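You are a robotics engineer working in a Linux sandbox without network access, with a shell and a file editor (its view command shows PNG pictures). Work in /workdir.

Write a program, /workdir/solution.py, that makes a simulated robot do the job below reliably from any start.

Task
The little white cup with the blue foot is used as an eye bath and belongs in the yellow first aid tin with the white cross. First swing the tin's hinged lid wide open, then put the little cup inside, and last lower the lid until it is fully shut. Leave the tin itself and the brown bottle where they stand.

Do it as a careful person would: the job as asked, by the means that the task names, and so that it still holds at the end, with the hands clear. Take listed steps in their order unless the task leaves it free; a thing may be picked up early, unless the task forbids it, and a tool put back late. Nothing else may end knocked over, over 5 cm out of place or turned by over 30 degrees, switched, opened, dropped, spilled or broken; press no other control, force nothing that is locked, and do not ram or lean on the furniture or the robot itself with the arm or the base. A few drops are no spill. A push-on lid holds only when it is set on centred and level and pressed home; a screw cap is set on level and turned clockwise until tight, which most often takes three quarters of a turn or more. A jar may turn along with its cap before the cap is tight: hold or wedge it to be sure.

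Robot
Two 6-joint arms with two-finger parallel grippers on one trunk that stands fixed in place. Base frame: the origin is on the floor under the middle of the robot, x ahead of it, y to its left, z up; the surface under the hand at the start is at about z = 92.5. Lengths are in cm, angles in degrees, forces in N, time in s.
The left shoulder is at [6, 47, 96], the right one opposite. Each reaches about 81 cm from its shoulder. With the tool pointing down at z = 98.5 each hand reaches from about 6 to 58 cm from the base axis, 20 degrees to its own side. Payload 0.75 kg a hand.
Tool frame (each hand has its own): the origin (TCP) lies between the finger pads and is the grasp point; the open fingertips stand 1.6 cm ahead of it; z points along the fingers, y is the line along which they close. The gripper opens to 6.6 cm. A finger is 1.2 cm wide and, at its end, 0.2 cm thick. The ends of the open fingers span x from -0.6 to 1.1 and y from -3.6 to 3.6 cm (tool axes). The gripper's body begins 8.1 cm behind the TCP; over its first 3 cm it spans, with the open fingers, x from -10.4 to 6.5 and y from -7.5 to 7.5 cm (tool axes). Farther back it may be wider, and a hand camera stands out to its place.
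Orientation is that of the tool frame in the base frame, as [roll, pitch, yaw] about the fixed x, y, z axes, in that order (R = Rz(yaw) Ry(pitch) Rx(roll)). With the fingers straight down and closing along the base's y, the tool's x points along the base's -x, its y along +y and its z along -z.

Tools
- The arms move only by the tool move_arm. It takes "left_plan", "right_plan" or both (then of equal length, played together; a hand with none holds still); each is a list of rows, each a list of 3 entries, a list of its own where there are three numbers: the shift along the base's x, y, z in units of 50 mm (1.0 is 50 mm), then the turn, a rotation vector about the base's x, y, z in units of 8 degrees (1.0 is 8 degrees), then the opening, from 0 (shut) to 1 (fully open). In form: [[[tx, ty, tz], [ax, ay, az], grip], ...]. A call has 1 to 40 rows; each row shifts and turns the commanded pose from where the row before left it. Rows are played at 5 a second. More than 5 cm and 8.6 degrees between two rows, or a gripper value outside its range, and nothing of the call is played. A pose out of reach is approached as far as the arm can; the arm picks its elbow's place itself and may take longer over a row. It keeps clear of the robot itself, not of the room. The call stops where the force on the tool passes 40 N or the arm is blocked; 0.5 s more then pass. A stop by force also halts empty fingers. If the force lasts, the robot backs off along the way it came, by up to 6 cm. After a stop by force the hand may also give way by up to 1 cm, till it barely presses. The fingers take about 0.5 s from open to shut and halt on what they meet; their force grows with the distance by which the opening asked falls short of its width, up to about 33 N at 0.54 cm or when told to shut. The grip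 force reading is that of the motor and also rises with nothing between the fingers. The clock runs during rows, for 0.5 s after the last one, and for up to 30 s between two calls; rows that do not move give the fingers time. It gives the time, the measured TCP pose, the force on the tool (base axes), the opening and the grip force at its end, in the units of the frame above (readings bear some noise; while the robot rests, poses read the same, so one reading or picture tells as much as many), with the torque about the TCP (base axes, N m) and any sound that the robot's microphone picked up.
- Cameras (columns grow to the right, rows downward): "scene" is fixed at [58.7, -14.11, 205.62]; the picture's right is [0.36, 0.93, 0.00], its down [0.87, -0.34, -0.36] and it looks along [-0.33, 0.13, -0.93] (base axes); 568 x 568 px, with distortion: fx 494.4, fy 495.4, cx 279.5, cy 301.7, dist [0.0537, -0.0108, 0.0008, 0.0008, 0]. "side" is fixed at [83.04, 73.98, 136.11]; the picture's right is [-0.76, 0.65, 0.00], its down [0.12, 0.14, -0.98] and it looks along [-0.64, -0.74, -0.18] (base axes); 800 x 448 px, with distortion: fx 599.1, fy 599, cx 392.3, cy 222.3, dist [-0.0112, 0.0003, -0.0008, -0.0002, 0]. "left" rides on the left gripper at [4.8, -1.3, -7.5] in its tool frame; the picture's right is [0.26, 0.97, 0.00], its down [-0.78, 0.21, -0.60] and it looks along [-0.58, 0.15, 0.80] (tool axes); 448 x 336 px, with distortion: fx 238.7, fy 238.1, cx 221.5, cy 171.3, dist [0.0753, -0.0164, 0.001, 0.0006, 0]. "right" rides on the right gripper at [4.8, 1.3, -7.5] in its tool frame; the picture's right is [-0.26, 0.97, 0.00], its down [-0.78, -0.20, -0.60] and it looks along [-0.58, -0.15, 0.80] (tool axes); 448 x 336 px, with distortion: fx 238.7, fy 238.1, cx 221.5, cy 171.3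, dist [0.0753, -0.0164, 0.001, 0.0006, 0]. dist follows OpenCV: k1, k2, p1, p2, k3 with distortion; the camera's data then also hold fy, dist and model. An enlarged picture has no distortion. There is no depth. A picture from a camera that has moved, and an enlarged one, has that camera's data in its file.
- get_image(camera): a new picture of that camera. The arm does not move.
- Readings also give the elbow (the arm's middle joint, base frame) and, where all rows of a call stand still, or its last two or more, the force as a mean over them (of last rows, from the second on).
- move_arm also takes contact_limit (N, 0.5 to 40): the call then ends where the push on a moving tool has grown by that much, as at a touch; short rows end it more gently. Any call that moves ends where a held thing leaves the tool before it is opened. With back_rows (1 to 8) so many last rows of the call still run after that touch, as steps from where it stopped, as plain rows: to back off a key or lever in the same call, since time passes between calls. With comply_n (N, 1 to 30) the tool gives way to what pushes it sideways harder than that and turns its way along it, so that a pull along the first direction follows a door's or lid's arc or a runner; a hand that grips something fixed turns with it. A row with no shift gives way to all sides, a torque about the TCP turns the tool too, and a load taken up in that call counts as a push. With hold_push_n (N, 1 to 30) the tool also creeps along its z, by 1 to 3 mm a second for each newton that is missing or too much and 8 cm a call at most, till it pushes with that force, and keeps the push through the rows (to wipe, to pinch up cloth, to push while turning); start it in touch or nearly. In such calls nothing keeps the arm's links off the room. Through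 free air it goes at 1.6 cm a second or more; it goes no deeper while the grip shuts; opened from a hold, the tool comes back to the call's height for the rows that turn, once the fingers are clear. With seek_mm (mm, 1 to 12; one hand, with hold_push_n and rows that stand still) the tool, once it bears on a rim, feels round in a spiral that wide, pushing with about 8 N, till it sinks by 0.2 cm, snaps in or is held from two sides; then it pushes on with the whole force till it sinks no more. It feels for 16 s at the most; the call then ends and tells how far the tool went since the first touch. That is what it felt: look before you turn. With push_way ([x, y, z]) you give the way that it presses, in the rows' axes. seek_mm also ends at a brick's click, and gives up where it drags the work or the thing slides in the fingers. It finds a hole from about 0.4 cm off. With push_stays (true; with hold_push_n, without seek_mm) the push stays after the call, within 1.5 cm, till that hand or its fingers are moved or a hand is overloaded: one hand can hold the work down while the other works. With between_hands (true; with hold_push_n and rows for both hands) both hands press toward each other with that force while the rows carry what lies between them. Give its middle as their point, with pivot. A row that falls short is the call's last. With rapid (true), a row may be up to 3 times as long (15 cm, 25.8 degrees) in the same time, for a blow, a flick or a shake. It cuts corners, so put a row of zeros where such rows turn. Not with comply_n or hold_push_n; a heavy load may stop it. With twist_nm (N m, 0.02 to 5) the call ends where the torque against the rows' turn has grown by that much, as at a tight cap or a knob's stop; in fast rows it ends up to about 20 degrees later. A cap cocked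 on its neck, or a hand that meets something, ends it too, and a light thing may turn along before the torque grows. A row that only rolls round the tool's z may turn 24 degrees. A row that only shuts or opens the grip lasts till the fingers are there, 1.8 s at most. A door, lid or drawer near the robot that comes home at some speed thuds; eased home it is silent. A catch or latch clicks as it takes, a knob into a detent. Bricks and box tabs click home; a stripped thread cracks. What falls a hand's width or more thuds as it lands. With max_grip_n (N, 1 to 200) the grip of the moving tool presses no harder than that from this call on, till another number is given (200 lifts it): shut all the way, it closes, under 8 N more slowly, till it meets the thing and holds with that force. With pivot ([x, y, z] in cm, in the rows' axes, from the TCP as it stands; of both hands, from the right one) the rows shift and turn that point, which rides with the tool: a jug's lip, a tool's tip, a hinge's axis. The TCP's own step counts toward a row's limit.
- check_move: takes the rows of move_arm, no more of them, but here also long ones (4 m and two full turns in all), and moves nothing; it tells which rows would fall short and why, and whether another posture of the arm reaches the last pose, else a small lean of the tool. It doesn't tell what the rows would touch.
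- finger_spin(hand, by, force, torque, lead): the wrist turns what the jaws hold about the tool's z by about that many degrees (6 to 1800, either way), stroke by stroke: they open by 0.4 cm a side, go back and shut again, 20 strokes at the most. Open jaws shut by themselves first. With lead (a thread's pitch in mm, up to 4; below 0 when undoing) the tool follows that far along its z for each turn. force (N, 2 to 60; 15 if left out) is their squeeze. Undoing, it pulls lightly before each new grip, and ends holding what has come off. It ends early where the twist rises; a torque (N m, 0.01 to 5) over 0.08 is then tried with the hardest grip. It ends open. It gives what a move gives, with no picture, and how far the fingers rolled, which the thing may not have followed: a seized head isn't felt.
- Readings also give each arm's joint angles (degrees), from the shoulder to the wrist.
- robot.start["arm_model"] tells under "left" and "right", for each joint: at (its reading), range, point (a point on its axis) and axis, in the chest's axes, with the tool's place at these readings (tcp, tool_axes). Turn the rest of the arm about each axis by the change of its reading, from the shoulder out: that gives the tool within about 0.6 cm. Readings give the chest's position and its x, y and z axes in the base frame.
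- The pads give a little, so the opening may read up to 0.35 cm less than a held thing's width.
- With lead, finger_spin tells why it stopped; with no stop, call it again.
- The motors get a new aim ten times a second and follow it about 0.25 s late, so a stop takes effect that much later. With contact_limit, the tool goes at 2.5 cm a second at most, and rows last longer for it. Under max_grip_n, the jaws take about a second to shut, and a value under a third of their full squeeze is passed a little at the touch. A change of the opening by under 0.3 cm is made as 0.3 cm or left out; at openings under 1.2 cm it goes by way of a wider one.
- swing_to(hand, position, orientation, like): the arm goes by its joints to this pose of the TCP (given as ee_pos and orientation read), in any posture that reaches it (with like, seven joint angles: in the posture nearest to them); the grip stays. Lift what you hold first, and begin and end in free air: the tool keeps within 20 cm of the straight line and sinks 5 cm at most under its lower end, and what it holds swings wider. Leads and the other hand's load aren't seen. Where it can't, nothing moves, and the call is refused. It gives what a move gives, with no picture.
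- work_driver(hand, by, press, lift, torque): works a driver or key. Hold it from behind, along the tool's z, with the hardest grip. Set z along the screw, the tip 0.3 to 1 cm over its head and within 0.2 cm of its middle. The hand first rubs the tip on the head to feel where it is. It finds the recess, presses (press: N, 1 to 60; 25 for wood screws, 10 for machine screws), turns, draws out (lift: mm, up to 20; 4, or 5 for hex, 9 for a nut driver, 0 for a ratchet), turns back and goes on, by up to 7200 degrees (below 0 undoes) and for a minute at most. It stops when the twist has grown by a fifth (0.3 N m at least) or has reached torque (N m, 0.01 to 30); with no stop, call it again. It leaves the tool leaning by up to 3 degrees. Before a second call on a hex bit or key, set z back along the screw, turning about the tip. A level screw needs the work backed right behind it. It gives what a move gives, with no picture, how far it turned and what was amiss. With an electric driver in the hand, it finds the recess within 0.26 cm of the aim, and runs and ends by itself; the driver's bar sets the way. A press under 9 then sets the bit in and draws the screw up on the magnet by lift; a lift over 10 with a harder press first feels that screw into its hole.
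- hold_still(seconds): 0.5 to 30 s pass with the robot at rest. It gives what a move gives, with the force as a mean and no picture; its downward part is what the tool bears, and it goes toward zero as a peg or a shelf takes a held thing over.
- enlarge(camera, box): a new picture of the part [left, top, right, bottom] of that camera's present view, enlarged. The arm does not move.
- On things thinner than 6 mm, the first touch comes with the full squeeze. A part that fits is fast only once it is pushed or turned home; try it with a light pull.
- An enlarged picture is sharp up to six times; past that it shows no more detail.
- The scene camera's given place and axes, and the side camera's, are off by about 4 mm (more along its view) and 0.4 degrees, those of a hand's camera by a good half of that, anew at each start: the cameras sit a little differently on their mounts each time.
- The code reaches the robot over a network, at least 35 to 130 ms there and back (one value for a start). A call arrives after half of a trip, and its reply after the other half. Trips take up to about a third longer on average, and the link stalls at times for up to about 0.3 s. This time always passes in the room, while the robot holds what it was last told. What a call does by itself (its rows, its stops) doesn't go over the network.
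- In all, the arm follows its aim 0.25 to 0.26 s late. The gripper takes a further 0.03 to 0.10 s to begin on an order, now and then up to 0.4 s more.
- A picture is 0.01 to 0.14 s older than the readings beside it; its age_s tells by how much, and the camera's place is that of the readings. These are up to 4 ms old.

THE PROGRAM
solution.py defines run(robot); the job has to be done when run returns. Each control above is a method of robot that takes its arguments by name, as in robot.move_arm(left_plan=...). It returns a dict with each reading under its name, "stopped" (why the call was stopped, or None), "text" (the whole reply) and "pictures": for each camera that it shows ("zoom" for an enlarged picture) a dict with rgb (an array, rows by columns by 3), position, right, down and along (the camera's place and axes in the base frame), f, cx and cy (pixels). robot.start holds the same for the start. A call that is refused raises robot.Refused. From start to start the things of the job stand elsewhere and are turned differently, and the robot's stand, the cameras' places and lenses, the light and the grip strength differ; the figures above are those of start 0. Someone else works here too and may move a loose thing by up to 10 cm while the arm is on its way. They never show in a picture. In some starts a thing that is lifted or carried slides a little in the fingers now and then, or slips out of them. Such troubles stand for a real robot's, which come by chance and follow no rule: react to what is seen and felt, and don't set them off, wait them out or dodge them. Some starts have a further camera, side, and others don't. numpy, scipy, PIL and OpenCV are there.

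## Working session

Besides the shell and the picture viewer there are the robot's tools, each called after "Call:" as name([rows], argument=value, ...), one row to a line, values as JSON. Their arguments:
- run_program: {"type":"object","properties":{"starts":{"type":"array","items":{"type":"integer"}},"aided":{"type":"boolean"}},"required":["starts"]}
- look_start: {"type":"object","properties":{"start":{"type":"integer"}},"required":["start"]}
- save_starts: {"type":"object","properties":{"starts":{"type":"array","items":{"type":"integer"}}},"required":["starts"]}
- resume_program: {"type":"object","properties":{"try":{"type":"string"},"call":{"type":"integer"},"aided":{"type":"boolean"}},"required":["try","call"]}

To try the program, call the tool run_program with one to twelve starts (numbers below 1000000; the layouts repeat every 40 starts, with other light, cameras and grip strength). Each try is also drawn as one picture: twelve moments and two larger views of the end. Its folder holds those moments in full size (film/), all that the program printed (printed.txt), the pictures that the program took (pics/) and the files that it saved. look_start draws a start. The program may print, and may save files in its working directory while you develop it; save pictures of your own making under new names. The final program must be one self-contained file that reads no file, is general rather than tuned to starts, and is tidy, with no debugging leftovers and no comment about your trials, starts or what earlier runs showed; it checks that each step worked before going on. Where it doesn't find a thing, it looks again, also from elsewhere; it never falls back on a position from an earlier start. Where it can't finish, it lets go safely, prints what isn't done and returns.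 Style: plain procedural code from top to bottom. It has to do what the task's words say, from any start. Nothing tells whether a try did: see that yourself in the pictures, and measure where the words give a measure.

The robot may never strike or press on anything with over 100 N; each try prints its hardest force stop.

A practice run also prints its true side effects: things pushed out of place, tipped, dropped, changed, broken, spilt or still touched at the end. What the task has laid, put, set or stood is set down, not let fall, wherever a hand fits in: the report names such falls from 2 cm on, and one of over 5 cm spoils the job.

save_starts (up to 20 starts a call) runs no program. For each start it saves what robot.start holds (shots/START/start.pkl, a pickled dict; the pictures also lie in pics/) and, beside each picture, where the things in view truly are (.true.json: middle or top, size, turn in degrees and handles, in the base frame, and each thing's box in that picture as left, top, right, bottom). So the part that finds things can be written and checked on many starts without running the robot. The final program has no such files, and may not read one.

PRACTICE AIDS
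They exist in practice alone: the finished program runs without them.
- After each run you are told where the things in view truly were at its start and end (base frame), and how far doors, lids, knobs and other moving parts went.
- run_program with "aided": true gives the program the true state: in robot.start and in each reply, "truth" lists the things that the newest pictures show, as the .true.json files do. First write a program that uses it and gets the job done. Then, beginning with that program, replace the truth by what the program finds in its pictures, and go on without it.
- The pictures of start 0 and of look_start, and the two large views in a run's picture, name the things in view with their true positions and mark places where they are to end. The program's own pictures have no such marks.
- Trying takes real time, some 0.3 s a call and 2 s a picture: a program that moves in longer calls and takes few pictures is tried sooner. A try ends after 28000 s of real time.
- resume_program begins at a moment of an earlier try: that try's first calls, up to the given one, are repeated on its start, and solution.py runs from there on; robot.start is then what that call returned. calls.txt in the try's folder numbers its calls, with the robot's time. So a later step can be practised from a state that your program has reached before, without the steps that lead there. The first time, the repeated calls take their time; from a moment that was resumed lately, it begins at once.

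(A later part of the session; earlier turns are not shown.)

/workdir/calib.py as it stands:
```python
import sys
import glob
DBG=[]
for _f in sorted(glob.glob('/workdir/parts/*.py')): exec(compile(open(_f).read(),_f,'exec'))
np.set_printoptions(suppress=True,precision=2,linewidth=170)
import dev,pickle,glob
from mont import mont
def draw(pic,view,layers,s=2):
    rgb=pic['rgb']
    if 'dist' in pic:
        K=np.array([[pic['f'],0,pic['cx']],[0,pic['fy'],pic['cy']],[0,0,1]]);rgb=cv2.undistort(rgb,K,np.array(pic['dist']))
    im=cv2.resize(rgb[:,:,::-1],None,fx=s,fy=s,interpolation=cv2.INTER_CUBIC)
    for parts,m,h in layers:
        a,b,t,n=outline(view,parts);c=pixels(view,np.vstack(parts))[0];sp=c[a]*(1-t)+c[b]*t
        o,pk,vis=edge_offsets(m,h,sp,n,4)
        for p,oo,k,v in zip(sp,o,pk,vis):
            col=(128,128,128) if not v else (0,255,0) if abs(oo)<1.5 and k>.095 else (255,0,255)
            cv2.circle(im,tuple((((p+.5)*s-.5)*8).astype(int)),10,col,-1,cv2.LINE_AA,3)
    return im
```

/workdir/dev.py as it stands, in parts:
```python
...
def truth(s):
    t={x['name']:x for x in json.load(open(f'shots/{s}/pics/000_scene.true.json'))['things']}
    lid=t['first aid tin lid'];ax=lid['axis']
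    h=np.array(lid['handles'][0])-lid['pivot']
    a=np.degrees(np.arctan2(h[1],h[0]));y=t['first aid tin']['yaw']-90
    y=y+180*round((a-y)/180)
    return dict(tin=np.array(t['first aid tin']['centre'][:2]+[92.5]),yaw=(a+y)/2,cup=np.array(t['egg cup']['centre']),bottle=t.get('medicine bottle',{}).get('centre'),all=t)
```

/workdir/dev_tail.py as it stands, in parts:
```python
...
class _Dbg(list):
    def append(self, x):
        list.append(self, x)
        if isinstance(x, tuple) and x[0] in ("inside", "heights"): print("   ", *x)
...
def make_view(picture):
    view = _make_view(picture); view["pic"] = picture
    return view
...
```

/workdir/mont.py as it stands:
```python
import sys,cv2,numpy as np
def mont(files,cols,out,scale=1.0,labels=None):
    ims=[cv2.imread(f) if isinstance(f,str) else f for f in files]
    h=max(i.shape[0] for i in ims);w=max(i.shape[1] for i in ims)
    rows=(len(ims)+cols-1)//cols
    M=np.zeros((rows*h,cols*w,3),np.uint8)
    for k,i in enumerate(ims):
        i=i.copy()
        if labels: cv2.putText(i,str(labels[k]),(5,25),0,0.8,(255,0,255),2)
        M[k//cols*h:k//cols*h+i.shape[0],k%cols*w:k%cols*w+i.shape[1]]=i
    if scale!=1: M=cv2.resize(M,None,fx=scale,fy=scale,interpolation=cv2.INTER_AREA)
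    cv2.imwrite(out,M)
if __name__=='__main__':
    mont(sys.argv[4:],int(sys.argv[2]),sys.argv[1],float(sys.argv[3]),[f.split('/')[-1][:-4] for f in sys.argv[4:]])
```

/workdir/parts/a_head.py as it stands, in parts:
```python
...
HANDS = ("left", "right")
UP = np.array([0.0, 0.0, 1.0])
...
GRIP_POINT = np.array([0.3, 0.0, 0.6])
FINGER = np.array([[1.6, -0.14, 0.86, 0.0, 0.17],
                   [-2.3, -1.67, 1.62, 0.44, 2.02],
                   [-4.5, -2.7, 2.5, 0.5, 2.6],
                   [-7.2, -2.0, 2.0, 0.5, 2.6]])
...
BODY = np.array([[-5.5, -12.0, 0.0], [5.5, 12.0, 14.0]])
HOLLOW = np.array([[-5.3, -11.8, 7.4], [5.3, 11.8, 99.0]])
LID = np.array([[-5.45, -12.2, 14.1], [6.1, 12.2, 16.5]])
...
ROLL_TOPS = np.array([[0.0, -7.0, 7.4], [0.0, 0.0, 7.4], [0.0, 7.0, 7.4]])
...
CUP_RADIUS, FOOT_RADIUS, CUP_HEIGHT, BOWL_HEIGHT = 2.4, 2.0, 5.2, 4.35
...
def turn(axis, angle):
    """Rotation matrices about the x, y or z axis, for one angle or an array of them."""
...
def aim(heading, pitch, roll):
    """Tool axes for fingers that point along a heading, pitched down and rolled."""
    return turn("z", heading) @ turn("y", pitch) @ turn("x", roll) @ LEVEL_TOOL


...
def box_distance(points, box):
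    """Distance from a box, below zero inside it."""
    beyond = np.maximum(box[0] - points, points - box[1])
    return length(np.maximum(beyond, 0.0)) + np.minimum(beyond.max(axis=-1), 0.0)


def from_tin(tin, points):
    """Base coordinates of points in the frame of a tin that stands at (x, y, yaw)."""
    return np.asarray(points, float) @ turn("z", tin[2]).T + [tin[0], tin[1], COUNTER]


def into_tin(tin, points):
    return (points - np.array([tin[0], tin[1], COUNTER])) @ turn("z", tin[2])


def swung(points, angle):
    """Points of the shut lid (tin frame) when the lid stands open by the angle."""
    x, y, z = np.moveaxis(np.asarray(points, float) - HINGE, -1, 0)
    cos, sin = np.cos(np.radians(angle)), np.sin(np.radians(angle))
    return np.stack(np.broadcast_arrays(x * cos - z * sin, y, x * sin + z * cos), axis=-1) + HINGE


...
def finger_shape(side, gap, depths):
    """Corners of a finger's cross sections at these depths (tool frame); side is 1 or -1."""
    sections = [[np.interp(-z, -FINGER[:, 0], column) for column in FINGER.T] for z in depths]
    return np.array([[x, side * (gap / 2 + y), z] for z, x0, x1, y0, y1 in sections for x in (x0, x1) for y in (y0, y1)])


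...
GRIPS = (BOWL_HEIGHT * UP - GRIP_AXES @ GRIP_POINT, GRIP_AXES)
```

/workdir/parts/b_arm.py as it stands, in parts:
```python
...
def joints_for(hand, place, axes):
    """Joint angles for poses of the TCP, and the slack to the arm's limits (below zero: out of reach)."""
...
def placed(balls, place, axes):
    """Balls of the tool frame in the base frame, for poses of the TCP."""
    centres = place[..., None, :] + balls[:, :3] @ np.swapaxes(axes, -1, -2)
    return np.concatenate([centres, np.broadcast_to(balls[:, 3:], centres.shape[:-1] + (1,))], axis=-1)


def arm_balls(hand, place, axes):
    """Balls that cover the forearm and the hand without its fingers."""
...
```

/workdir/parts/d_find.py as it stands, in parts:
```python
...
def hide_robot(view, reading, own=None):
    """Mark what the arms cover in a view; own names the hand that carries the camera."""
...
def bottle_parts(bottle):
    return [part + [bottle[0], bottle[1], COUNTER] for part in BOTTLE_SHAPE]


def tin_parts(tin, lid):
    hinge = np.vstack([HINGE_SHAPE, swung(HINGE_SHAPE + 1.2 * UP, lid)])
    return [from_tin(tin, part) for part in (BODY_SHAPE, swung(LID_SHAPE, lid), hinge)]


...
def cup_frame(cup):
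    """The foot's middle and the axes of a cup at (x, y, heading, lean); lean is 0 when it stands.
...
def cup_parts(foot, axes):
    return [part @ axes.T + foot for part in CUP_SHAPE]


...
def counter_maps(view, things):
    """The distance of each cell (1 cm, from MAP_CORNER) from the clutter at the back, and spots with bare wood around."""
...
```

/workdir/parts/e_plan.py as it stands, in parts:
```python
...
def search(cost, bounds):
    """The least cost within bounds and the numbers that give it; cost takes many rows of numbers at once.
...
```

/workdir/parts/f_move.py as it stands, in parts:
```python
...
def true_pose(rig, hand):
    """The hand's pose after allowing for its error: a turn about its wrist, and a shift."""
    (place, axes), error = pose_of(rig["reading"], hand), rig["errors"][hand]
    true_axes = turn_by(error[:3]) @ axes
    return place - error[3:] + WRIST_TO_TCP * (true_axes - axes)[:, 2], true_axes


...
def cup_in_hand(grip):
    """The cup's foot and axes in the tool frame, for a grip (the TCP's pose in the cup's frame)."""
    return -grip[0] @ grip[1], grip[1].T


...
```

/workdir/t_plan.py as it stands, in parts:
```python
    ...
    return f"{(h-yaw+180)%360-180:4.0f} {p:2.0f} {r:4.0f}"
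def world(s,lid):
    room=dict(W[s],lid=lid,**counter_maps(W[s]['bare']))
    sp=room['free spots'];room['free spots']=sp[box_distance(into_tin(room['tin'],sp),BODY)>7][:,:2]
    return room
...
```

View /workdir/runs/013_start19/film.png

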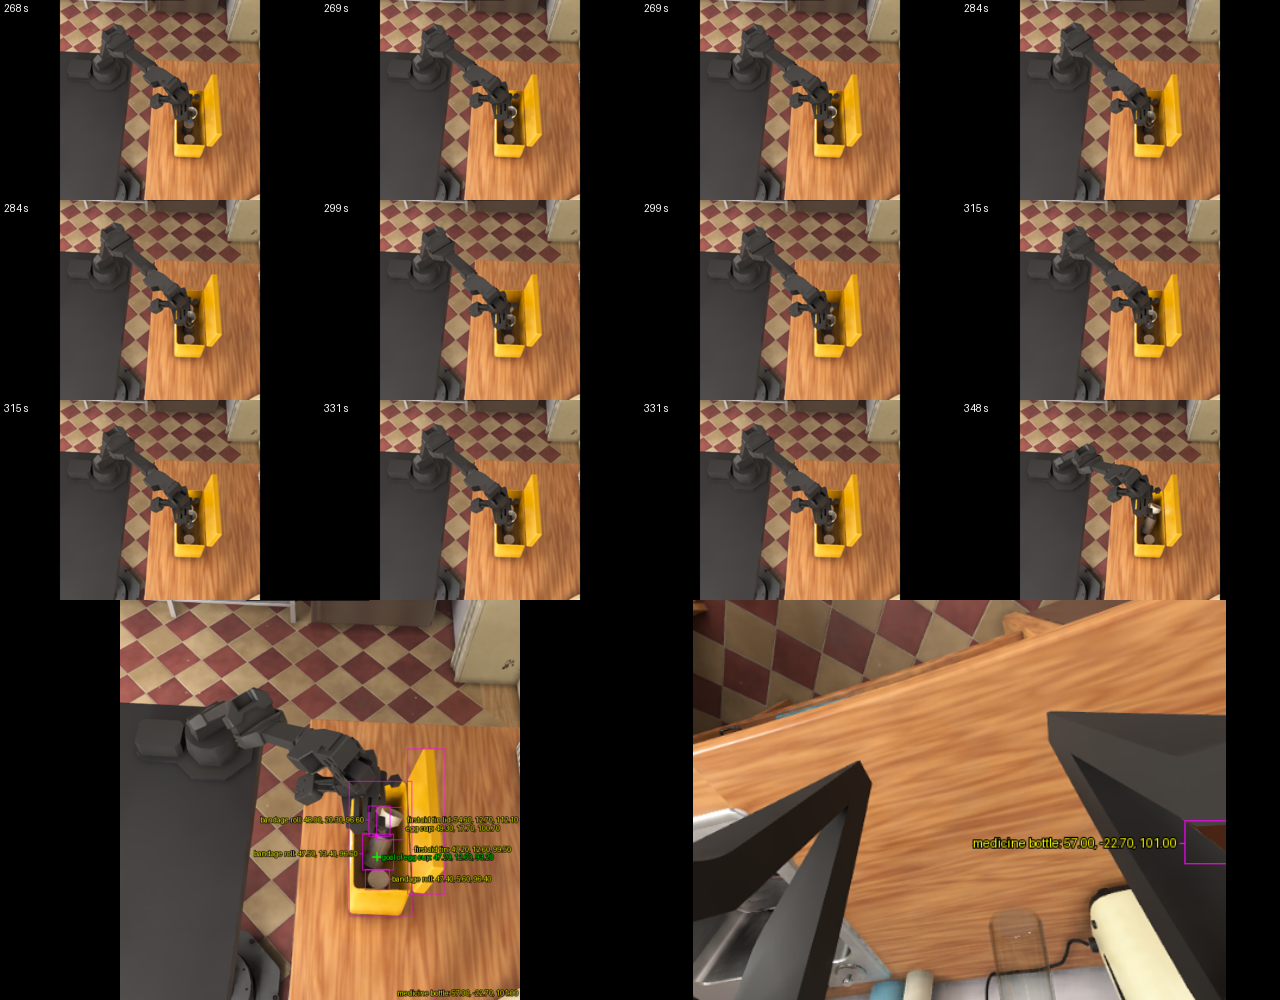

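```bash
cd /workdir && printf 'def run(robot):\n    robot.get_image(camera="scene")\n' > solution.py; tail -3 runs/011_start14/calls.txt | cut -c1-200; sed -n 205,230p runs/011_start14/calls.txt | cut -c1-120
```

```text
523 1334.8 s get_image
524 1341.6 s move_arm
525 1342.5 s move_arm
205 282.8 s move_arm
206 283.7 s move_arm
207 284.6 s move_arm
208 285.7 s move_arm
209 286.5 s move_arm
210 288.2 s move_arm
211 289.0 s move_arm
212 290.0 s move_arm
213 290.9 s move_arm
214 291.7 s move_arm
215 292.6 s move_arm
216 293.6 s move_arm
217 294.5 s move_arm
218 295.4 s move_arm
219 296.3 s move_arm
220 297.2 s move_arm
221 299.3 s move_arm
222 300.1 s move_arm
223 301.0 s move_arm
224 301.8 s move_arm
225 308.6 s move_arm
226 309.4 s move_arm
227 311.1 s move_arm
228 311.2 s get_image
229 312.7 s enlarge
230 320.5 s move_arm
```

Call:
resume_program(try="runs/011_start14", call=227)

```text
start 14: the program ran to its end; ended at 311 s after 1 calls; force stops 0; side effects: none; picture: runs/014_start14/film.png
truly, at the start (base frame, cm): first aid tin lid middle [58.9, 13.0, 107.8], turned to -0.0 degrees (shut 0.0, open 100.0); egg cup middle [62.9, -10.8, 95.1], turned -89.0 degrees; first aid tin middle [58.8, 12.9, 99.5], turned 117.0 degrees; glass carafe middle [70.0, -55.0, 106.0], turned -90.0 degrees; toaster cancel button middle [68.0, -42.5, 96.1], slid to -0.0 (shut 0.0, open 0.2); toaster lever middle [71.0, -33.9, 104.7], slid to -0.0 (shut 0.0, open 7.2)
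truly, at the end (base frame, cm): first aid tin lid middle [52.1, 9.3, 112.2], turned to 93.6 degrees (shut 0.0, open 100.0); egg cup middle [56.7, 10.1, 95.0], turned 26.0 degrees; first aid tin middle [58.2, 12.8, 99.5], turned 119.0 degrees; glass carafe middle [70.0, -55.0, 106.0], turned -90.0 degrees; toaster cancel button middle [68.0, -42.5, 96.1], slid to -0.0 (shut 0.0, open 0.2); bandage roll middle [53.4, 16.5, 95.1]; toaster lever middle [71.0, -33.9, 104.7], slid to -0.0 (shut 0.0, open 7.2)
truly, parts that move: first aid tin lid turns from 0 (shut) to 100 (open) degrees: -0 at the start, -0 to 93.6 on the way, 93.6 at the end; toaster cancel button slides from 0 (shut) to 2 (open) mm: -0 at the start, -0 to -0 on the way, -0 at the end; toaster lever slides from 0 (shut) to 72 (open) mm: -0 at the start, -0 to -0 on the way, -0 at the end; kitchen light switch turns from 0 (shut) to 90 (open) degrees: 0 at the start, 0 to 0 on the way, 0 at the end; toaster browning dial turns from 0 (shut) to 250 (open) degrees: 100 at the start, 100 to 100 on the way, 100 at the end
```

```bash
cd /workdir
cat > mkworlds.py <<'EOF'
from calib import *
import calib
calib.SHOW = lambda *a: None
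W = {}
for s in range(40):
    st = pickle.load(open(f'shots/{s}/start.pkl', 'rb')); T = dev.truth(s)
    view = make_view(st['pictures']['scene']); hide_robot(view, st)
    tin = np.r_[T['tin'][:2], T['yaw']]; cup = np.r_[T['cup'][:2], 0, 0]
    bottle = None if T['bottle'] is None else np.array(T['bottle'][:2])
    things = tin_parts(tin, 0) + ([] if bottle is None else bottle_parts(bottle)) + cup_parts(*cup_frame(cup))
    cl, fs = counter_maps(view, things)
    W[s] = {"tin": tin, "cup": cup, "bottle": bottle, "clutter": cl, "free spots": fs, "depth": 0.0, "cam": view['place'], "side": 'side' in st['pictures']}
    print(s, tin.round(0), cup[:2], bottle, len(fs), view['place'].round(0), W[s]['side'])
pickle.dump(W, open('worlds.pkl', 'wb'))
EOF
export OMP_NUM_THREADS=1; python3 mkworlds.py
python3 - <<'EOF'
import re
s=open('/workdir/t_plan.py').read()
s=re.sub(r"def world\(s,lid\):.*?return room\n","def world(s,lid):\n    return dict(W[s],lid=lid)\n",s,flags=re.S)
open('/workdir/t_plan.py','w').write(s)
EOF
```

```text
0 [34. 10. 17.] [51.6 -8.5] [ 59.8 -20. ] 57 [ 59. -14. 206.] True
1 [  56.   13. -124.] [48.7 -6.2] None 35 [ 69.   2. 211.] True
2 [ 40.  14. -42.] [ 34.3 -14.9] [ 54. -15.] 35 [ 21.  12. 210.] True
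3 [  38.   18. -151.] [ 42.2 -11. ] None 36 [  5.   5. 208.] True
4 [ 42.   6. -59.] [ 36.6 -25.6] [ 47.7 -30. ] 38 [ 69.   9. 203.] True
5 [43.  6. -7.] [ 30.1 -30.8] [ 52.  -29.6] 34 [ 34.  -5. 211.] True
6 [56. 22. 33.] [ 39.9 -10.6] None 49 [ 69.  11. 208.] True
7 [ 41.   1. -84.] [ 37.6 -27.4] [ 45.2 -25. ] 45 [  5.  -2. 206.] True
8 [53.  3. -5.] [ 36.7 -18.9] [ 57.  -23.3] 36 [ 44. -29. 206.] True
9 [ 52.   7. -71.] [ 40.1 -15.8] [ 51.9 -15. ] 17 [ 77.   8. 204.] True
10 [ 40.   6. -50.] [ 47.  -13.1] [ 57.  -15.3] 28 [ 31.  18. 209.] True
11 [ 43.  13. 112.] [ 45.7 -13.6] None 24 [ 46. -31. 205.] True
12 [  51.    0. -100.] [ 57.6 -30. ] [ 67.  -36.1] 10 [ 56.  20. 210.] True
13 [40.  4. 35.] [ 33.4 -15.1] [ 44.3 -20. ] 26 [ 39.  20. 208.] True
14 [59. 13. 27.] [ 62.9 -10.8] None 79 [ 26.   6. 212.] True
15 [53. 26. 89.] [39.6 -7.5] None 62 [ 18.  20. 207.] True
16 [ 34.  17. -22.] [ 32.1 -13.7] [ 48.9 -20. ] 58 [ 62.  -5. 204.] True
17 [ 43.  -3. -18.] [ 48. -32.] [ 62. -35.] 24 [ 69.  -1. 204.] True
18 [ 57.   7. -64.] [ 61.2 -17.4] [ 63.6 -25. ] 74 [ 50.  -7. 215.] True
19 [  47.   13. -179.] [51.7 -8.9] [ 57.  -22.7] 14 [ 37. -38. 203.] True
20 [ 41.  15. -94.] [ 34.3 -24.3] [ 57.  -17.7] 31 [ 37.  15. 210.] True
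21 [  42.   -1. -143.] [ 37.2 -27.1] [ 47. -25.] 19 [ 62. -19. 204.] True
22 [ 44.  -8. -54.] [ 38.  -35.2] [ 52.  -38.2] 56 [ 59.   5. 208.] True
23 [60. 22. 13.] [ 46.3 -10.4] None 50 [ 16. -22. 206.] True
24 [  53.   24. -173.] [46.9  1.9] None 31 [ 57.   1. 211.] True
25 [40.  2. 64.] [ 35.8 -17.7] [ 48.7 -15. ] 38 [ -2.   4. 204.] True
26 [  47.   13. -112.] [ 35.3 -26.9] [ 57.  -25.3] 36 [  4.   5. 206.] True
27 [  39.    7. -156.] [ 47.6 -19.5] [ 52.  -28.3] 46 [ 62.  -7. 205.] True
28 [ 36.   9. 176.] [ 48.  -14.8] None 41 [ 16.  11. 209.] True
29 [ 60.   8. 135.] [ 46.4 -14.3] None 18 [ 76.  -5. 209.] True
30 [48. -0. 58.] [ 39.9 -29.6] [ 52.  -25.3] 18 [ 70.   7. 206.] True
31 [  53.   13. -100.] [ 49.2 -23.2] None 48 [ 62.  -4. 212.] True
32 [ 50.   4. 116.] [ 61.5 -19.8] [ 62.  -28.2] 15 [ 76.  -8. 207.] True
33 [ 54.   2. -32.] [ 51.3 -30.8] [ 63. -30.] 35 [ 65.  26. 208.] True
34 [ 50.   6. -92.] [ 44.8 -15.8] None 27 [ 40. -30. 207.] True
35 [50.  4. 21.] [ 31.9 -23.5] [ 52.  -13.8] 47 [ 60.  -8. 207.] True
36 [ 38.  -8. 158.] [ 43. -33.] [ 57. -36.] 52 [ 60.  14. 205.] True
37 [52. 10. 89.] [ 39.  -11.9] None 57 [ 24.  -9. 210.] True
38 [ 49.   2. 144.] [ 47.2 -28. ] [ 62.  -35.6] 26 [ 69.  11. 207.] True
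39 [43. -0. 46.] [ 38.  -31.5] [ 52.  -34.5] 49 [ 62. -12. 206.] True
```

```bash
cd /workdir && export OMP_NUM_THREADS=1 && cat > t_c8.py <<'EOF'
from calib import *
L = pickle.load(open("runs/011_start8/log.pkl", "rb"))
R = {r["call"]: r for kw, r in L["moves"]}
rig = {"errors": {"left": np.array([0.64, 2.35, 1.56, -0.2, -1.3, -0.8])}}
grip0 = [p[0] for p in GRIPS][:2]; 
spin = turn("y", -0.97 - 0.21 + 0.12 - 1.82) @ turn("x", .33 + 1.43 + .24 + .83)
G = aim(0, 145, 0); gp = BOWL_HEIGHT * UP - G @ GRIP_POINT
gp = spin @ (gp - BOWL_HEIGHT * UP) + BOWL_HEIGHT * UP + np.array([-0.04, -0.16, 0.06]); G = spin @ G
for c in (171, 172, 173, 174, 178):
    rig["reading"] = R[c]; P, A = true_pose(rig, "left")
    foot, ax = cup_in_hand((gp, G)); centre = P + A @ (foot + 2.6 * ax[:, 2])
    T = {t["name"]: t for t in R[c]["truth"]}; tc = np.array(T["egg cup"]["centre"])
    tin = np.r_[T["first aid tin"]["centre"][:2], T["first aid tin"]["yaw"] - 90]
    est = into_tin([51.25, 3.87, 1.1], centre); tru = into_tin(tin, tc)
    P2 = P + tc - centre
    out = []
    for side in (1, -1):
        pts = into_tin(tin, finger_shape(side, 4.2, np.arange(1.6, -7.2, -0.05)) @ A.T + P2)
        near = (np.abs(pts[:, 1] - 11.9) < 0.12); out.append(pts[near, 2].min() - 14)
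    print(c, "est", est, "true", tru, "tilt est", np.degrees(np.arccos((A @ ax[:, 2])[2])).round(1), T["egg cup"]["tilt"], "finger over rim", np.array(out))
EOF
python3 t_c8.py
```

```text
171 est [ 0.01  7.98 13.77] true [-0.27  7.31 13.  ] tilt est 6.1 4 finger over rim [0.94 0.46]
172 est [ 0.23  7.91 13.26] true [-0.07  7.2  12.5 ] tilt est 6.0 4 finger over rim [0.42 0.02]
173 est [ 0.17  7.81 13.13] true [-0.18  7.1  12.4 ] tilt est 6.2 4 finger over rim [ 0.33 -0.09]
174 est [ 0.17  7.81 13.13] true [-0.18  7.1  12.4 ] tilt est 6.2 4 finger over rim [ 0.33 -0.09]
178 est [ 0.01  7.92 13.13] true [-0.18  7.1  12.4 ] tilt est 7.1 5 finger over rim [ 0.22 -0.13]
```

```bash
cd /workdir && python3 mont.py /tmp/m.png 3 1.2 runs/011_start8/fit18_tin.png runs/011_start8/fit20_tin.png runs/011_start8/fit22_tin.png runs/011_start24/fit13_tin.png runs/011_start24/fit15_tin.png runs/011_start24/fit17_tin.png
```

```text
(no output)
```

View /tmp/m.png

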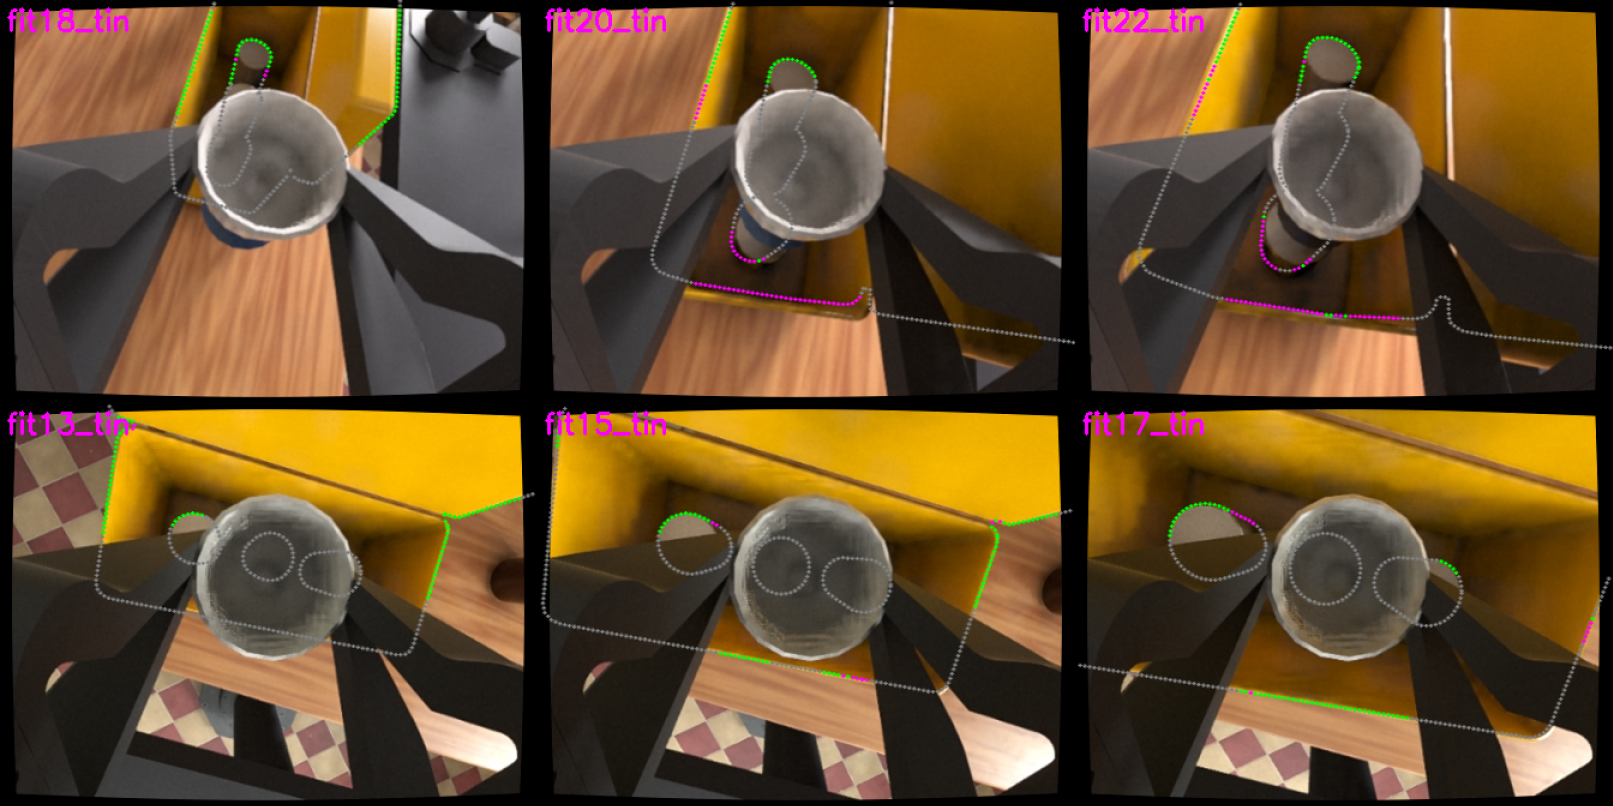

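```bash
cd /workdir && export OMP_NUM_THREADS=1 && python3 - <<'EOF'
import pickle
L = pickle.load(open("runs/011_start8/log.pkl", "rb"))
for f in L["fits"][:1] + L["fits"][20:21]:
    for t in f["truth"]:
        if "tin" in t["name"] or "roll" in t["name"] or "cup" in t["name"]: print(t)
print([(f["call"], list(f["pictures"])) for f in L["fits"]][:40])
EOF
ls runs; python3 mont.py /tmp/m.png 3 1.2 runs/011_start8/fit08_tin.png runs/011_start8/fit12_tin.png runs/011_start8/fit25_tin.png runs/011_start14/fit23_tin.png runs/011_start14/fit31_tin.png runs/011_start14/fit36_tin.png
```

```text
{'name': 'first aid tin lid', 'centre': [52.9, 3.1, 107.8], 'handles': [[58.8, 2.6, 107.5]], 'moves': 'turns', 'axis': [-0.08, -1.0, 0.0], 'pivot': [47.3, 3.6, 106.6], 'now': -0.0, 'shut_open': [0.0, 100.0]}
{'name': 'egg cup', 'centre': [36.7, -18.9, 95.1], 'size': [4.8, 4.8, 5.2], 'yaw': -64.0, 'tilt': 0, 'foot_top_z': [92.5, 97.7]}
{'name': 'first aid tin', 'centre': [52.8, 3.1, 99.5], 'size': [24.0, 11.0, 14.0], 'yaw': 85.0, 'tilt': 0, 'foot_top_z': [92.5, 106.5]}
{'name': 'first aid tin lid', 'centre': [45.3, 3.1, 112.3], 'handles': [[46.1, 3.2, 118.1]], 'moves': 'turns', 'axis': [0.01, -1.0, 0.0], 'pivot': [46.0, 3.2, 106.6], 'now': 84.8, 'shut_open': [0.0, 100.0]}
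{'name': 'egg cup', 'centre': [50.6, 21.4, 118.6], 'size': [4.8, 4.8, 5.2], 'yaw': -105.0, 'tilt': 1, 'foot_top_z': [115.9, 121.2]}
{'name': 'first aid tin', 'centre': [51.5, 3.2, 99.5], 'size': [24.0, 11.0, 14.0], 'yaw': 91.0, 'tilt': 0, 'foot_top_z': [92.5, 106.5]}
{'name': 'bandage roll', 'centre': [51.3, 10.2, 96.4], 'corners': [[53.5, 10.3, 98.5], [51.3, 12.4, 98.5], [49.2, 10.2, 94.3], [51.4, 8.1, 95.0]], 'top_z': 99.9}
{'name': 'bandage roll', 'centre': [51.5, 3.2, 96.4], 'corners': [[53.6, 3.3, 98.5], [51.4, 5.4, 98.5], [49.3, 3.2, 94.3], [51.5, 1.1, 95.0]], 'top_z': 99.9}
{'name': 'bandage roll', 'centre': [51.6, -3.8, 96.4], 'corners': [[53.7, -3.7, 98.5], [51.5, -1.6, 98.5], [49.4, -3.8, 94.3], [51.6, -5.9, 95.0]], 'top_z': 99.9}
[(1, ['scene']), (2, ['zoom']), (5, ['left']), (6, ['zoom']), (9, ['left']), (16, ['left']), (23, ['left']), (56, ['left']), (85, ['scene']), (88, ['left']), (89, ['zoom']), (96, ['left']), (101, ['left']), (108, ['scene']), (111, ['left']), (112, ['zoom']), (116, ['left']), (122, ['left']), (130, ['left']), (138, ['left']), (146, ['left']), (159, ['left']), (166, ['left']), (189, ['scene']), (193, ['left']), (197, ['left']), (211, ['left']), (218, ['left']), (251, ['scene']), (254, ['left']), (255, ['zoom']), (256, ['zoom']), (260, ['left']), (267, ['left']), (273, ['scene']), (276, ['left']), (277, ['zoom']), (278, ['zoom']), (281, ['left']), (286, ['left'])]
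003_start7
003_start8
004_start0
005_start19
006_start19
008_start24
009_start24
010_start21
010_start24
011_start14
011_start19
011_start24
011_start8
012_start19
013_start19
014_start14
```

View /tmp/m.png

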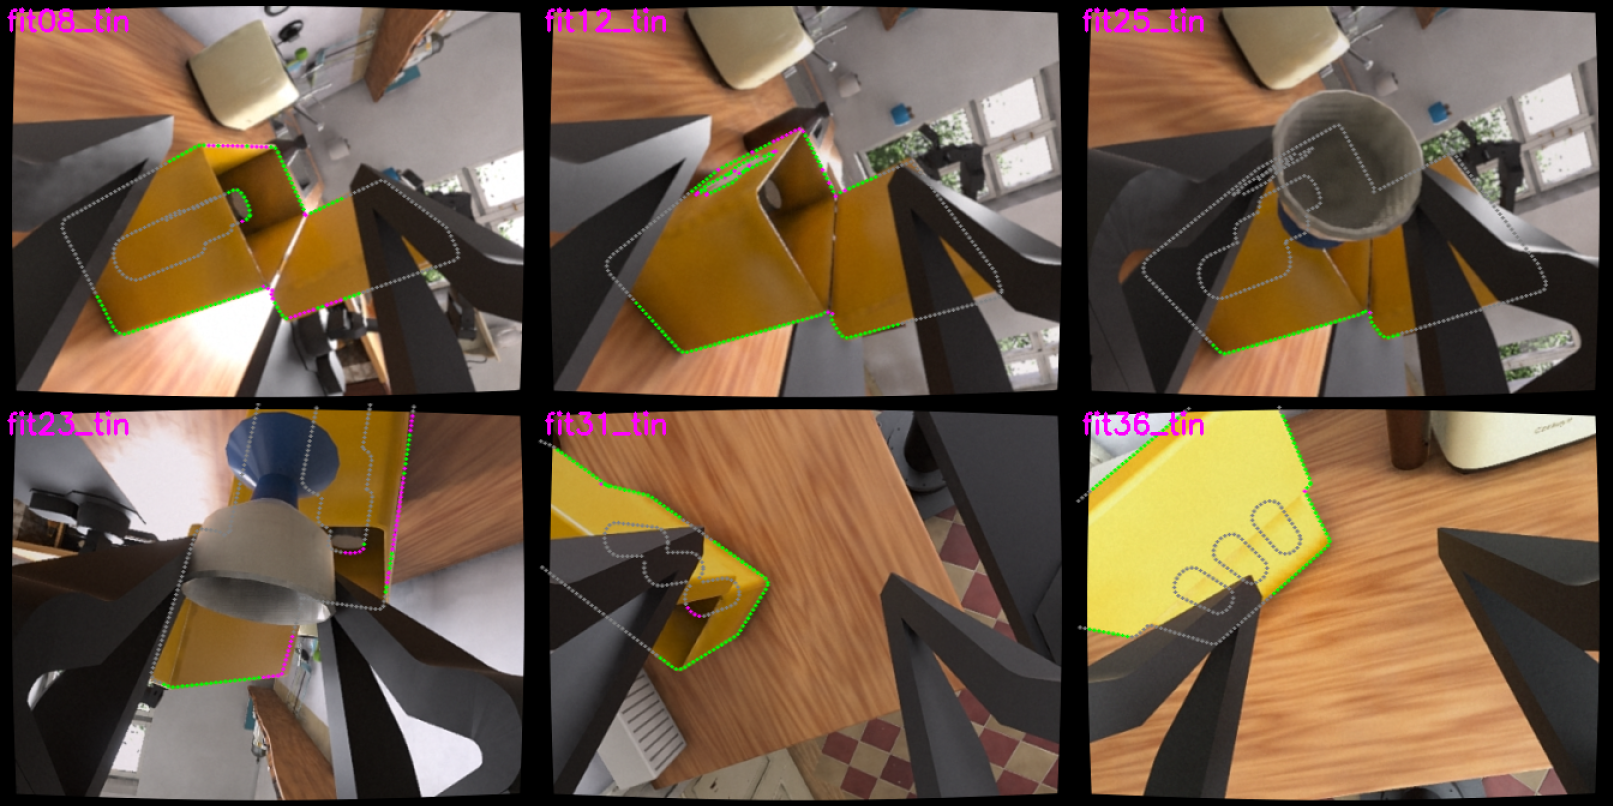

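```bash
cd /workdir && export OMP_NUM_THREADS=1 && cat > t_feas.py <<'EOF'
from t_plan import *
FH = FINGER.copy(); FH[1, 1:3] = [-1.78, 1.91]; calib.FINGER = FH
def clr(room, balls, lid, apron):
    local = into_tin(room["tin"], balls[..., :3])
    body = BODY + apron * np.array([[-1, -1, 0], [1, 1, 0]])
    d = np.minimum(np.maximum(box_distance(local, body), -box_distance(local, HOLLOW)), box_distance(swung(local, -lid), LID))
    return (d - balls[..., 3]).min(axis=-1)
depths = np.arange(1.6, -7.2, -0.4)
tips = np.vstack([calib.finger_shape(s, 5.5, depths) for s in (1, -1)]); tips = np.c_[tips, np.zeros(len(tips))]
for s in map(int, sys.argv[1:]) if sys.argv[1:] else range(40):
    room = world(s, 96.); o = f"{s:2d} {room['tin'].round(0)}"
    for rise, lid, tilt in ((0, 96, 0), (0.9, 96, 0), (0.9, 99.5, 0), (0.9, 99.5, 4)):
        best = []
        for hand in HANDS:
            def parts(n):
                seat = from_tin(room["tin"], ROLL_TOPS)[n[:, 0].astype(int)]
                A = aim(n[:, 1], n[:, 2], 180 * (n[:, 3] > 0) + n[:, 4])
                P = seat + (BOWL_HEIGHT + rise) * UP - A @ GRIP_POINT
                return clr(room, placed(tips, P, A), lid, 3.0), clr(room, arm_balls(hand, P, A), lid, 0.0), joints_for(hand, P, A)[1]
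            def cost(n):
                t, a, sl = parts(n); return -np.minimum(np.minimum(t, a), 2.0) + 5 * np.maximum(0.6 - sl, 0) - 0.01 * np.minimum(sl, 3)
            c, n = search(cost, [(0, 2.99), (-180, 180), (30, 90), (-1, 1), (-tilt - 1e-3, tilt + 1e-3)])
            best.append((c, hand[0], n, [float(x[0]) for x in parts(n[None])]))
        c, h, n, p = min(best, key=lambda b: b[0])
        o += f" | {h}{int(n[0])} h{(n[1]-room['tin'][2])%360-180:4.0f} p{n[2]:2.0f} {'top' if n[3]>0 else 'und'} t{p[0]:4.1f} a{p[1]:4.1f} s{p[2]:3.1f}"
    print(o, flush=True)
EOF
time python3 t_feas.py
```

```text
 0 [34. 10. 17.] | l1 h   2 p78 top t 1.7 a 1.7 s4.5 | l1 h  -0 p76 top t 2.0 a 2.0 s3.8 | l1 h  -1 p79 top t 2.1 a 2.0 s4.0 | l1 h  -2 p79 top t 2.1 a 2.1 s3.9
 1 [  56.   13. -124.] | l0 h -54 p75 und t 0.2 a 0.2 s3.5 | l0 h -48 p82 top t 0.6 a 0.6 s1.3 | l0 h -49 p85 top t 0.7 a 0.7 s0.8 | l0 h -47 p85 top t 0.7 a 0.7 s0.7
 2 [ 40.  14. -42.] | l1 h  18 p84 top t 1.3 a 1.3 s3.5 | l1 h  17 p83 top t 1.5 a 1.5 s2.7 | l1 h  14 p83 top t 1.8 a 1.8 s2.8 | l1 h  16 p83 top t 1.8 a 1.8 s2.8
 3 [  38.   18. -151.] | l1 h   2 p78 top t 1.7 a 1.7 s8.3 | l1 h   0 p76 top t 2.0 a 2.0 s8.2 | l1 h   1 p77 top t 2.0 a 2.3 s8.1 | l1 h   3 p80 top t 2.1 a 2.0 s7.8
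 4 [ 42.   6. -59.] | r0 h -55 p75 und t 0.2 a 0.2 s0.8 | r0 h -53 p73 und t 0.6 a 0.6 s1.1 | r0 h -53 p75 und t 0.6 a 1.0 s0.6 | r0 h -57 p75 und t 0.6 a 0.8 s0.6
 5 [43.  6. -7.] | l2 h  43 p88 top t 0.3 a 0.3 s1.5 | l2 h  48 p82 top t 0.6 a 0.6 s0.9 | l2 h  49 p85 top t 0.7 a 0.7 s1.0 | l2 h -39 p89 top t 0.8 a 0.7 s0.8
 6 [56. 22. 33.] | l2 h -43 p85 top t 0.5 a 0.5 s0.6 | l2 h -41 p87 top t 0.8 a 0.6 s0.6 | l2 h -44 p87 top t 0.9 a 0.9 s0.6 | l2 h -40 p87 top t 0.9 a 0.9 s0.6
 7 [ 41.   1. -84.] | r1 h  -0 p64 und t 1.3 a 1.3 s0.8 | r1 h   0 p63 und t 1.7 a 1.8 s0.6 | r1 h   0 p63 und t 1.7 a 2.4 s0.6 | r1 h  -7 p65 und t 1.7 a 1.8 s0.7
 8 [53.  3. -5.] | l2 h  85 p43 und t-0.4 a-0.4 s1.1 | r0 h -87 p39 und t-0.1 a-0.1 s2.5 | r0 h -83 p44 und t-0.0 a-0.0 s0.6 | r0 h -84 p43 und t-0.0 a 0.0 s1.0
 9 [ 52.   7. -71.] | r0 h -75 p53 und t-0.3 a-0.2 s0.6 | r0 h -73 p53 und t 0.0 a 0.3 s0.6 | r0 h -73 p53 und t 0.0 a 0.6 s0.6 | r0 h -79 p51 und t 0.2 a 0.2 s0.7
10 [ 40.   6. -50.] | l1 h-150 p87 und t 1.0 a 0.7 s0.6 | l1 h-150 p85 und t 1.0 a 0.6 s0.6 | l1 h-150 p85 und t 1.1 a 1.0 s0.6 | l1 h-146 p85 und t 1.2 a 1.0 s0.6
11 [ 43.  13. 112.] | l1 h   2 p78 top t 1.7 a 1.7 s3.3 | l1 h  -0 p76 top t 2.0 a 2.1 s3.9 | l1 h   1 p79 top t 2.1 a 2.1 s3.5 | l1 h   3 p78 top t 2.1 a 2.2 s3.7
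12 [  51.    0. -100.] | r0 h  11 p57 und t 0.5 a 2.5 s0.7 | r1 h  -4 p49 und t 0.7 a 2.6 s0.6 | r1 h  -4 p49 und t 0.7 a 2.6 s0.6 | r1 h  -8 p50 und t 0.9 a 2.6 s0.6
13 [40.  4. 35.] | l1 h  17 p65 und t 0.7 a 0.8 s0.6 | l1 h  21 p66 und t 1.0 a 1.0 s0.7 | l1 h  21 p67 und t 1.1 a 1.5 s0.6 | l1 h  22 p67 und t 1.2 a 1.2 s0.7
14 [59. 13. 27.] | l2 h  67 p67 und t-0.1 a-0.1 s0.7 | l2 h  65 p64 und t 0.3 a 0.3 s0.6 | l2 h  69 p65 und t 0.4 a 0.4 s0.8 | l2 h  68 p66 und t 0.4 a 0.4 s0.6
15 [53. 26. 89.] | l1 h   2 p78 top t 1.7 a 1.7 s3.2 | l1 h   0 p76 top t 2.0 a 2.1 s2.9 | l1 h   0 p76 top t 2.0 a 2.5 s2.9 | l1 h   3 p77 top t 2.0 a 2.4 s3.0
16 [ 34.  17. -22.] | l1 h   2 p78 top t 1.7 a 1.7 s4.5 | l1 h  -0 p77 top t 2.0 a 2.0 s3.5 | l1 h   0 p78 top t 2.1 a 2.3 s3.8 | l1 h  -2 p78 top t 2.1 a 2.1 s4.0
17 [ 43.  -3. -18.] | r0 h  43 p86 top t 0.5 a 0.5 s0.6 | r0 h -48 p82 top t 0.6 a 0.6 s2.6 | r0 h  42 p88 top t 0.8 a 0.9 s0.6 | r0 h  40 p88 top t 0.8 a 0.8 s0.6
18 [ 57.   7. -64.] | r0 h -79 p49 und t-0.3 a-0.3 s0.6 | r0 h -79 p48 und t-0.0 a-0.0 s0.8 | r0 h -80 p48 und t 0.0 a 0.0 s0.6 | r0 h -82 p46 und t 0.0 a 0.0 s1.2
19 [  47.   13. -179.] | l1 h   2 p78 top t 1.7 a 1.7 s2.5 | l1 h  -0 p76 top t 2.0 a 2.1 s2.6 | l1 h  -0 p76 top t 2.0 a 2.5 s2.7 | l1 h  -4 p76 top t 2.0 a 2.5 s2.9
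20 [ 41.  15. -94.] | l1 h  28 p89 top t 1.1 a 1.1 s3.8 | l1 h  28 p88 top t 1.3 a 1.3 s3.1 | l1 h  25 p89 top t 1.5 a 1.5 s3.3 | l1 h  27 p89 top t 1.5 a 1.5 s3.3
21 [  42.   -1. -143.] | r1 h   1 p75 top t 1.4 a 2.2 s0.6 | r1 h  -0 p73 top t 1.9 a 2.6 s0.6 | r1 h  -0 p73 top t 1.9 a 3.0 s0.6 | r1 h  -1 p73 top t 1.9 a 3.0 s0.6
22 [ 44.  -8. -54.] | r1 h  -1 p64 und t 1.3 a 1.3 s0.6 | r1 h  -5 p64 und t 1.5 a 1.6 s0.7 | r1 h  -5 p65 und t 1.6 a 1.9 s0.6 | r1 h  -6 p65 und t 1.8 a 1.8 s0.7
23 [60. 22. 13.] | l2 h  72 p59 und t-0.2 a-0.2 s0.7 | l2 h  74 p54 und t 0.1 a 0.1 s1.2 | l2 h  75 p55 und t 0.1 a 0.1 s1.3 | l2 h  74 p59 und t 0.2 a 0.2 s0.7
24 [  53.   24. -173.] | l1 h   2 p78 top t 1.7 a 1.7 s4.2 | l1 h  -0 p76 top t 2.0 a 2.0 s4.3 | l1 h   0 p77 top t 2.0 a 2.4 s4.2 | l1 h  -1 p77 top t 2.0 a 2.4 s4.2
25 [40.  2. 64.] | l1 h   1 p64 und t 1.3 a 1.3 s0.7 | l1 h   0 p61 und t 1.6 a 2.2 s0.6 | l1 h   5 p65 und t 1.6 a 1.9 s0.6 | l1 h   6 p65 und t 1.8 a 1.8 s0.7
26 [  47.   13. -112.] | l0 h  43 p85 top t 0.5 a 0.6 s3.7 | l0 h  41 p84 top t 0.9 a 0.9 s3.0 | l1 h -31 p70 und t 0.9 a 0.9 s0.7 | l1 h -33 p68 und t 1.0 a 1.0 s1.1
27 [  39.    7. -156.] | l1 h   2 p78 top t 1.7 a 1.7 s2.0 | l1 h  -0 p76 top t 2.0 a 2.1 s1.9 | l1 h  -0 p76 top t 2.0 a 2.5 s1.9 | l1 h  -4 p77 top t 2.0 a 2.4 s2.1
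28 [ 36.   9. 176.] | l1 h   2 p78 top t 1.7 a 1.7 s6.6 | l1 h   0 p77 top t 2.0 a 2.0 s6.5 | l1 h  -1 p77 top t 2.0 a 2.3 s6.4 | l1 h  -2 p77 top t 2.0 a 2.4 s6.6
29 [ 60.   8. 135.] | l1 h  -0 p53 und t 0.5 a 2.4 s0.6 | l1 h   2 p52 und t 1.0 a 2.7 s0.6 | l1 h   2 p52 und t 1.0 a 2.7 s0.6 | l1 h   7 p52 und t 1.0 a 2.7 s0.6
30 [48. -0. 58.] | l2 h  55 p75 und t 0.2 a 0.2 s1.4 | l2 h  53 p73 und t 0.5 a 0.5 s1.6 | l2 h  53 p76 und t 0.6 a 0.8 s0.6 | l2 h  57 p76 und t 0.6 a 0.6 s0.7
31 [  53.   13. -100.] | l0 h  36 p89 top t 0.4 a 0.7 s0.6 | l0 h-144 p90 und t 0.6 a 0.6 s0.6 | l0 h-140 p90 und t 0.7 a 0.7 s0.6 | l0 h-139 p90 und t 0.7 a 0.7 s0.6
32 [ 50.   4. 116.] | l1 h   0 p64 und t 1.3 a 1.3 s0.8 | l1 h   0 p63 und t 1.7 a 1.7 s0.6 | l1 h   0 p63 und t 1.7 a 2.4 s0.6 | l1 h   3 p64 und t 1.7 a 2.2 s0.6
33 [ 54.   2. -32.] | r0 h -72 p59 und t-0.2 a-0.2 s0.6 | r0 h -74 p54 und t 0.1 a 0.1 s2.0 | r0 h -76 p54 und t 0.1 a 0.1 s2.0 | r0 h -73 p58 und t 0.2 a 0.3 s0.6
34 [ 50.   6. -92.] | r0 h   4 p47 und t-0.1 a 2.5 s0.6 | l0 h -65 p64 und t 0.3 a 0.3 s0.6 | l0 h -68 p66 und t 0.4 a 0.4 s0.8 | l0 h -68 p67 und t 0.4 a 0.4 s0.6
35 [50.  4. 21.] | l2 h  59 p73 und t 0.1 a 0.1 s0.6 | l2 h  54 p67 und t 0.4 a 1.1 s0.6 | l2 h  55 p68 und t 0.4 a 1.5 s0.6 | l2 h  60 p71 und t 0.5 a 0.8 s0.6
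36 [ 38.  -8. 158.] | r1 h  -2 p78 top t 1.7 a 1.7 s3.4 | r1 h   0 p77 top t 2.0 a 2.0 s3.3 | r1 h  -0 p79 top t 2.1 a 2.1 s3.0 | r1 h  -1 p77 top t 2.0 a 2.3 s3.1
37 [52. 10. 89.] | l1 h   2 p63 und t 1.2 a 1.5 s0.6 | l1 h  -0 p60 und t 1.5 a 2.5 s0.6 | l1 h   0 p60 und t 1.5 a 3.1 s0.6 | l1 h   7 p64 und t 1.7 a 2.1 s0.6
38 [ 49.   2. 144.] | l1 h  -1 p64 und t 1.3 a 1.4 s0.6 | l1 h  -0 p62 und t 1.6 a 2.0 s0.6 | l1 h  -0 p62 und t 1.6 a 2.7 s0.6 | l1 h  -3 p63 und t 1.6 a 2.6 s0.6
39 [43. -0. 46.] | l2 h  55 p75 und t 0.2 a 0.2 s3.7 | l2 h  53 p73 und t 0.5 a 0.6 s3.8 | l2 h  49 p84 top t 0.7 a 0.7 s0.9 | l2 h  45 p85 top t 0.7 a 0.7 s0.6
real	2m27.059s
user	2m20.592s
sys	0m6.401s
```

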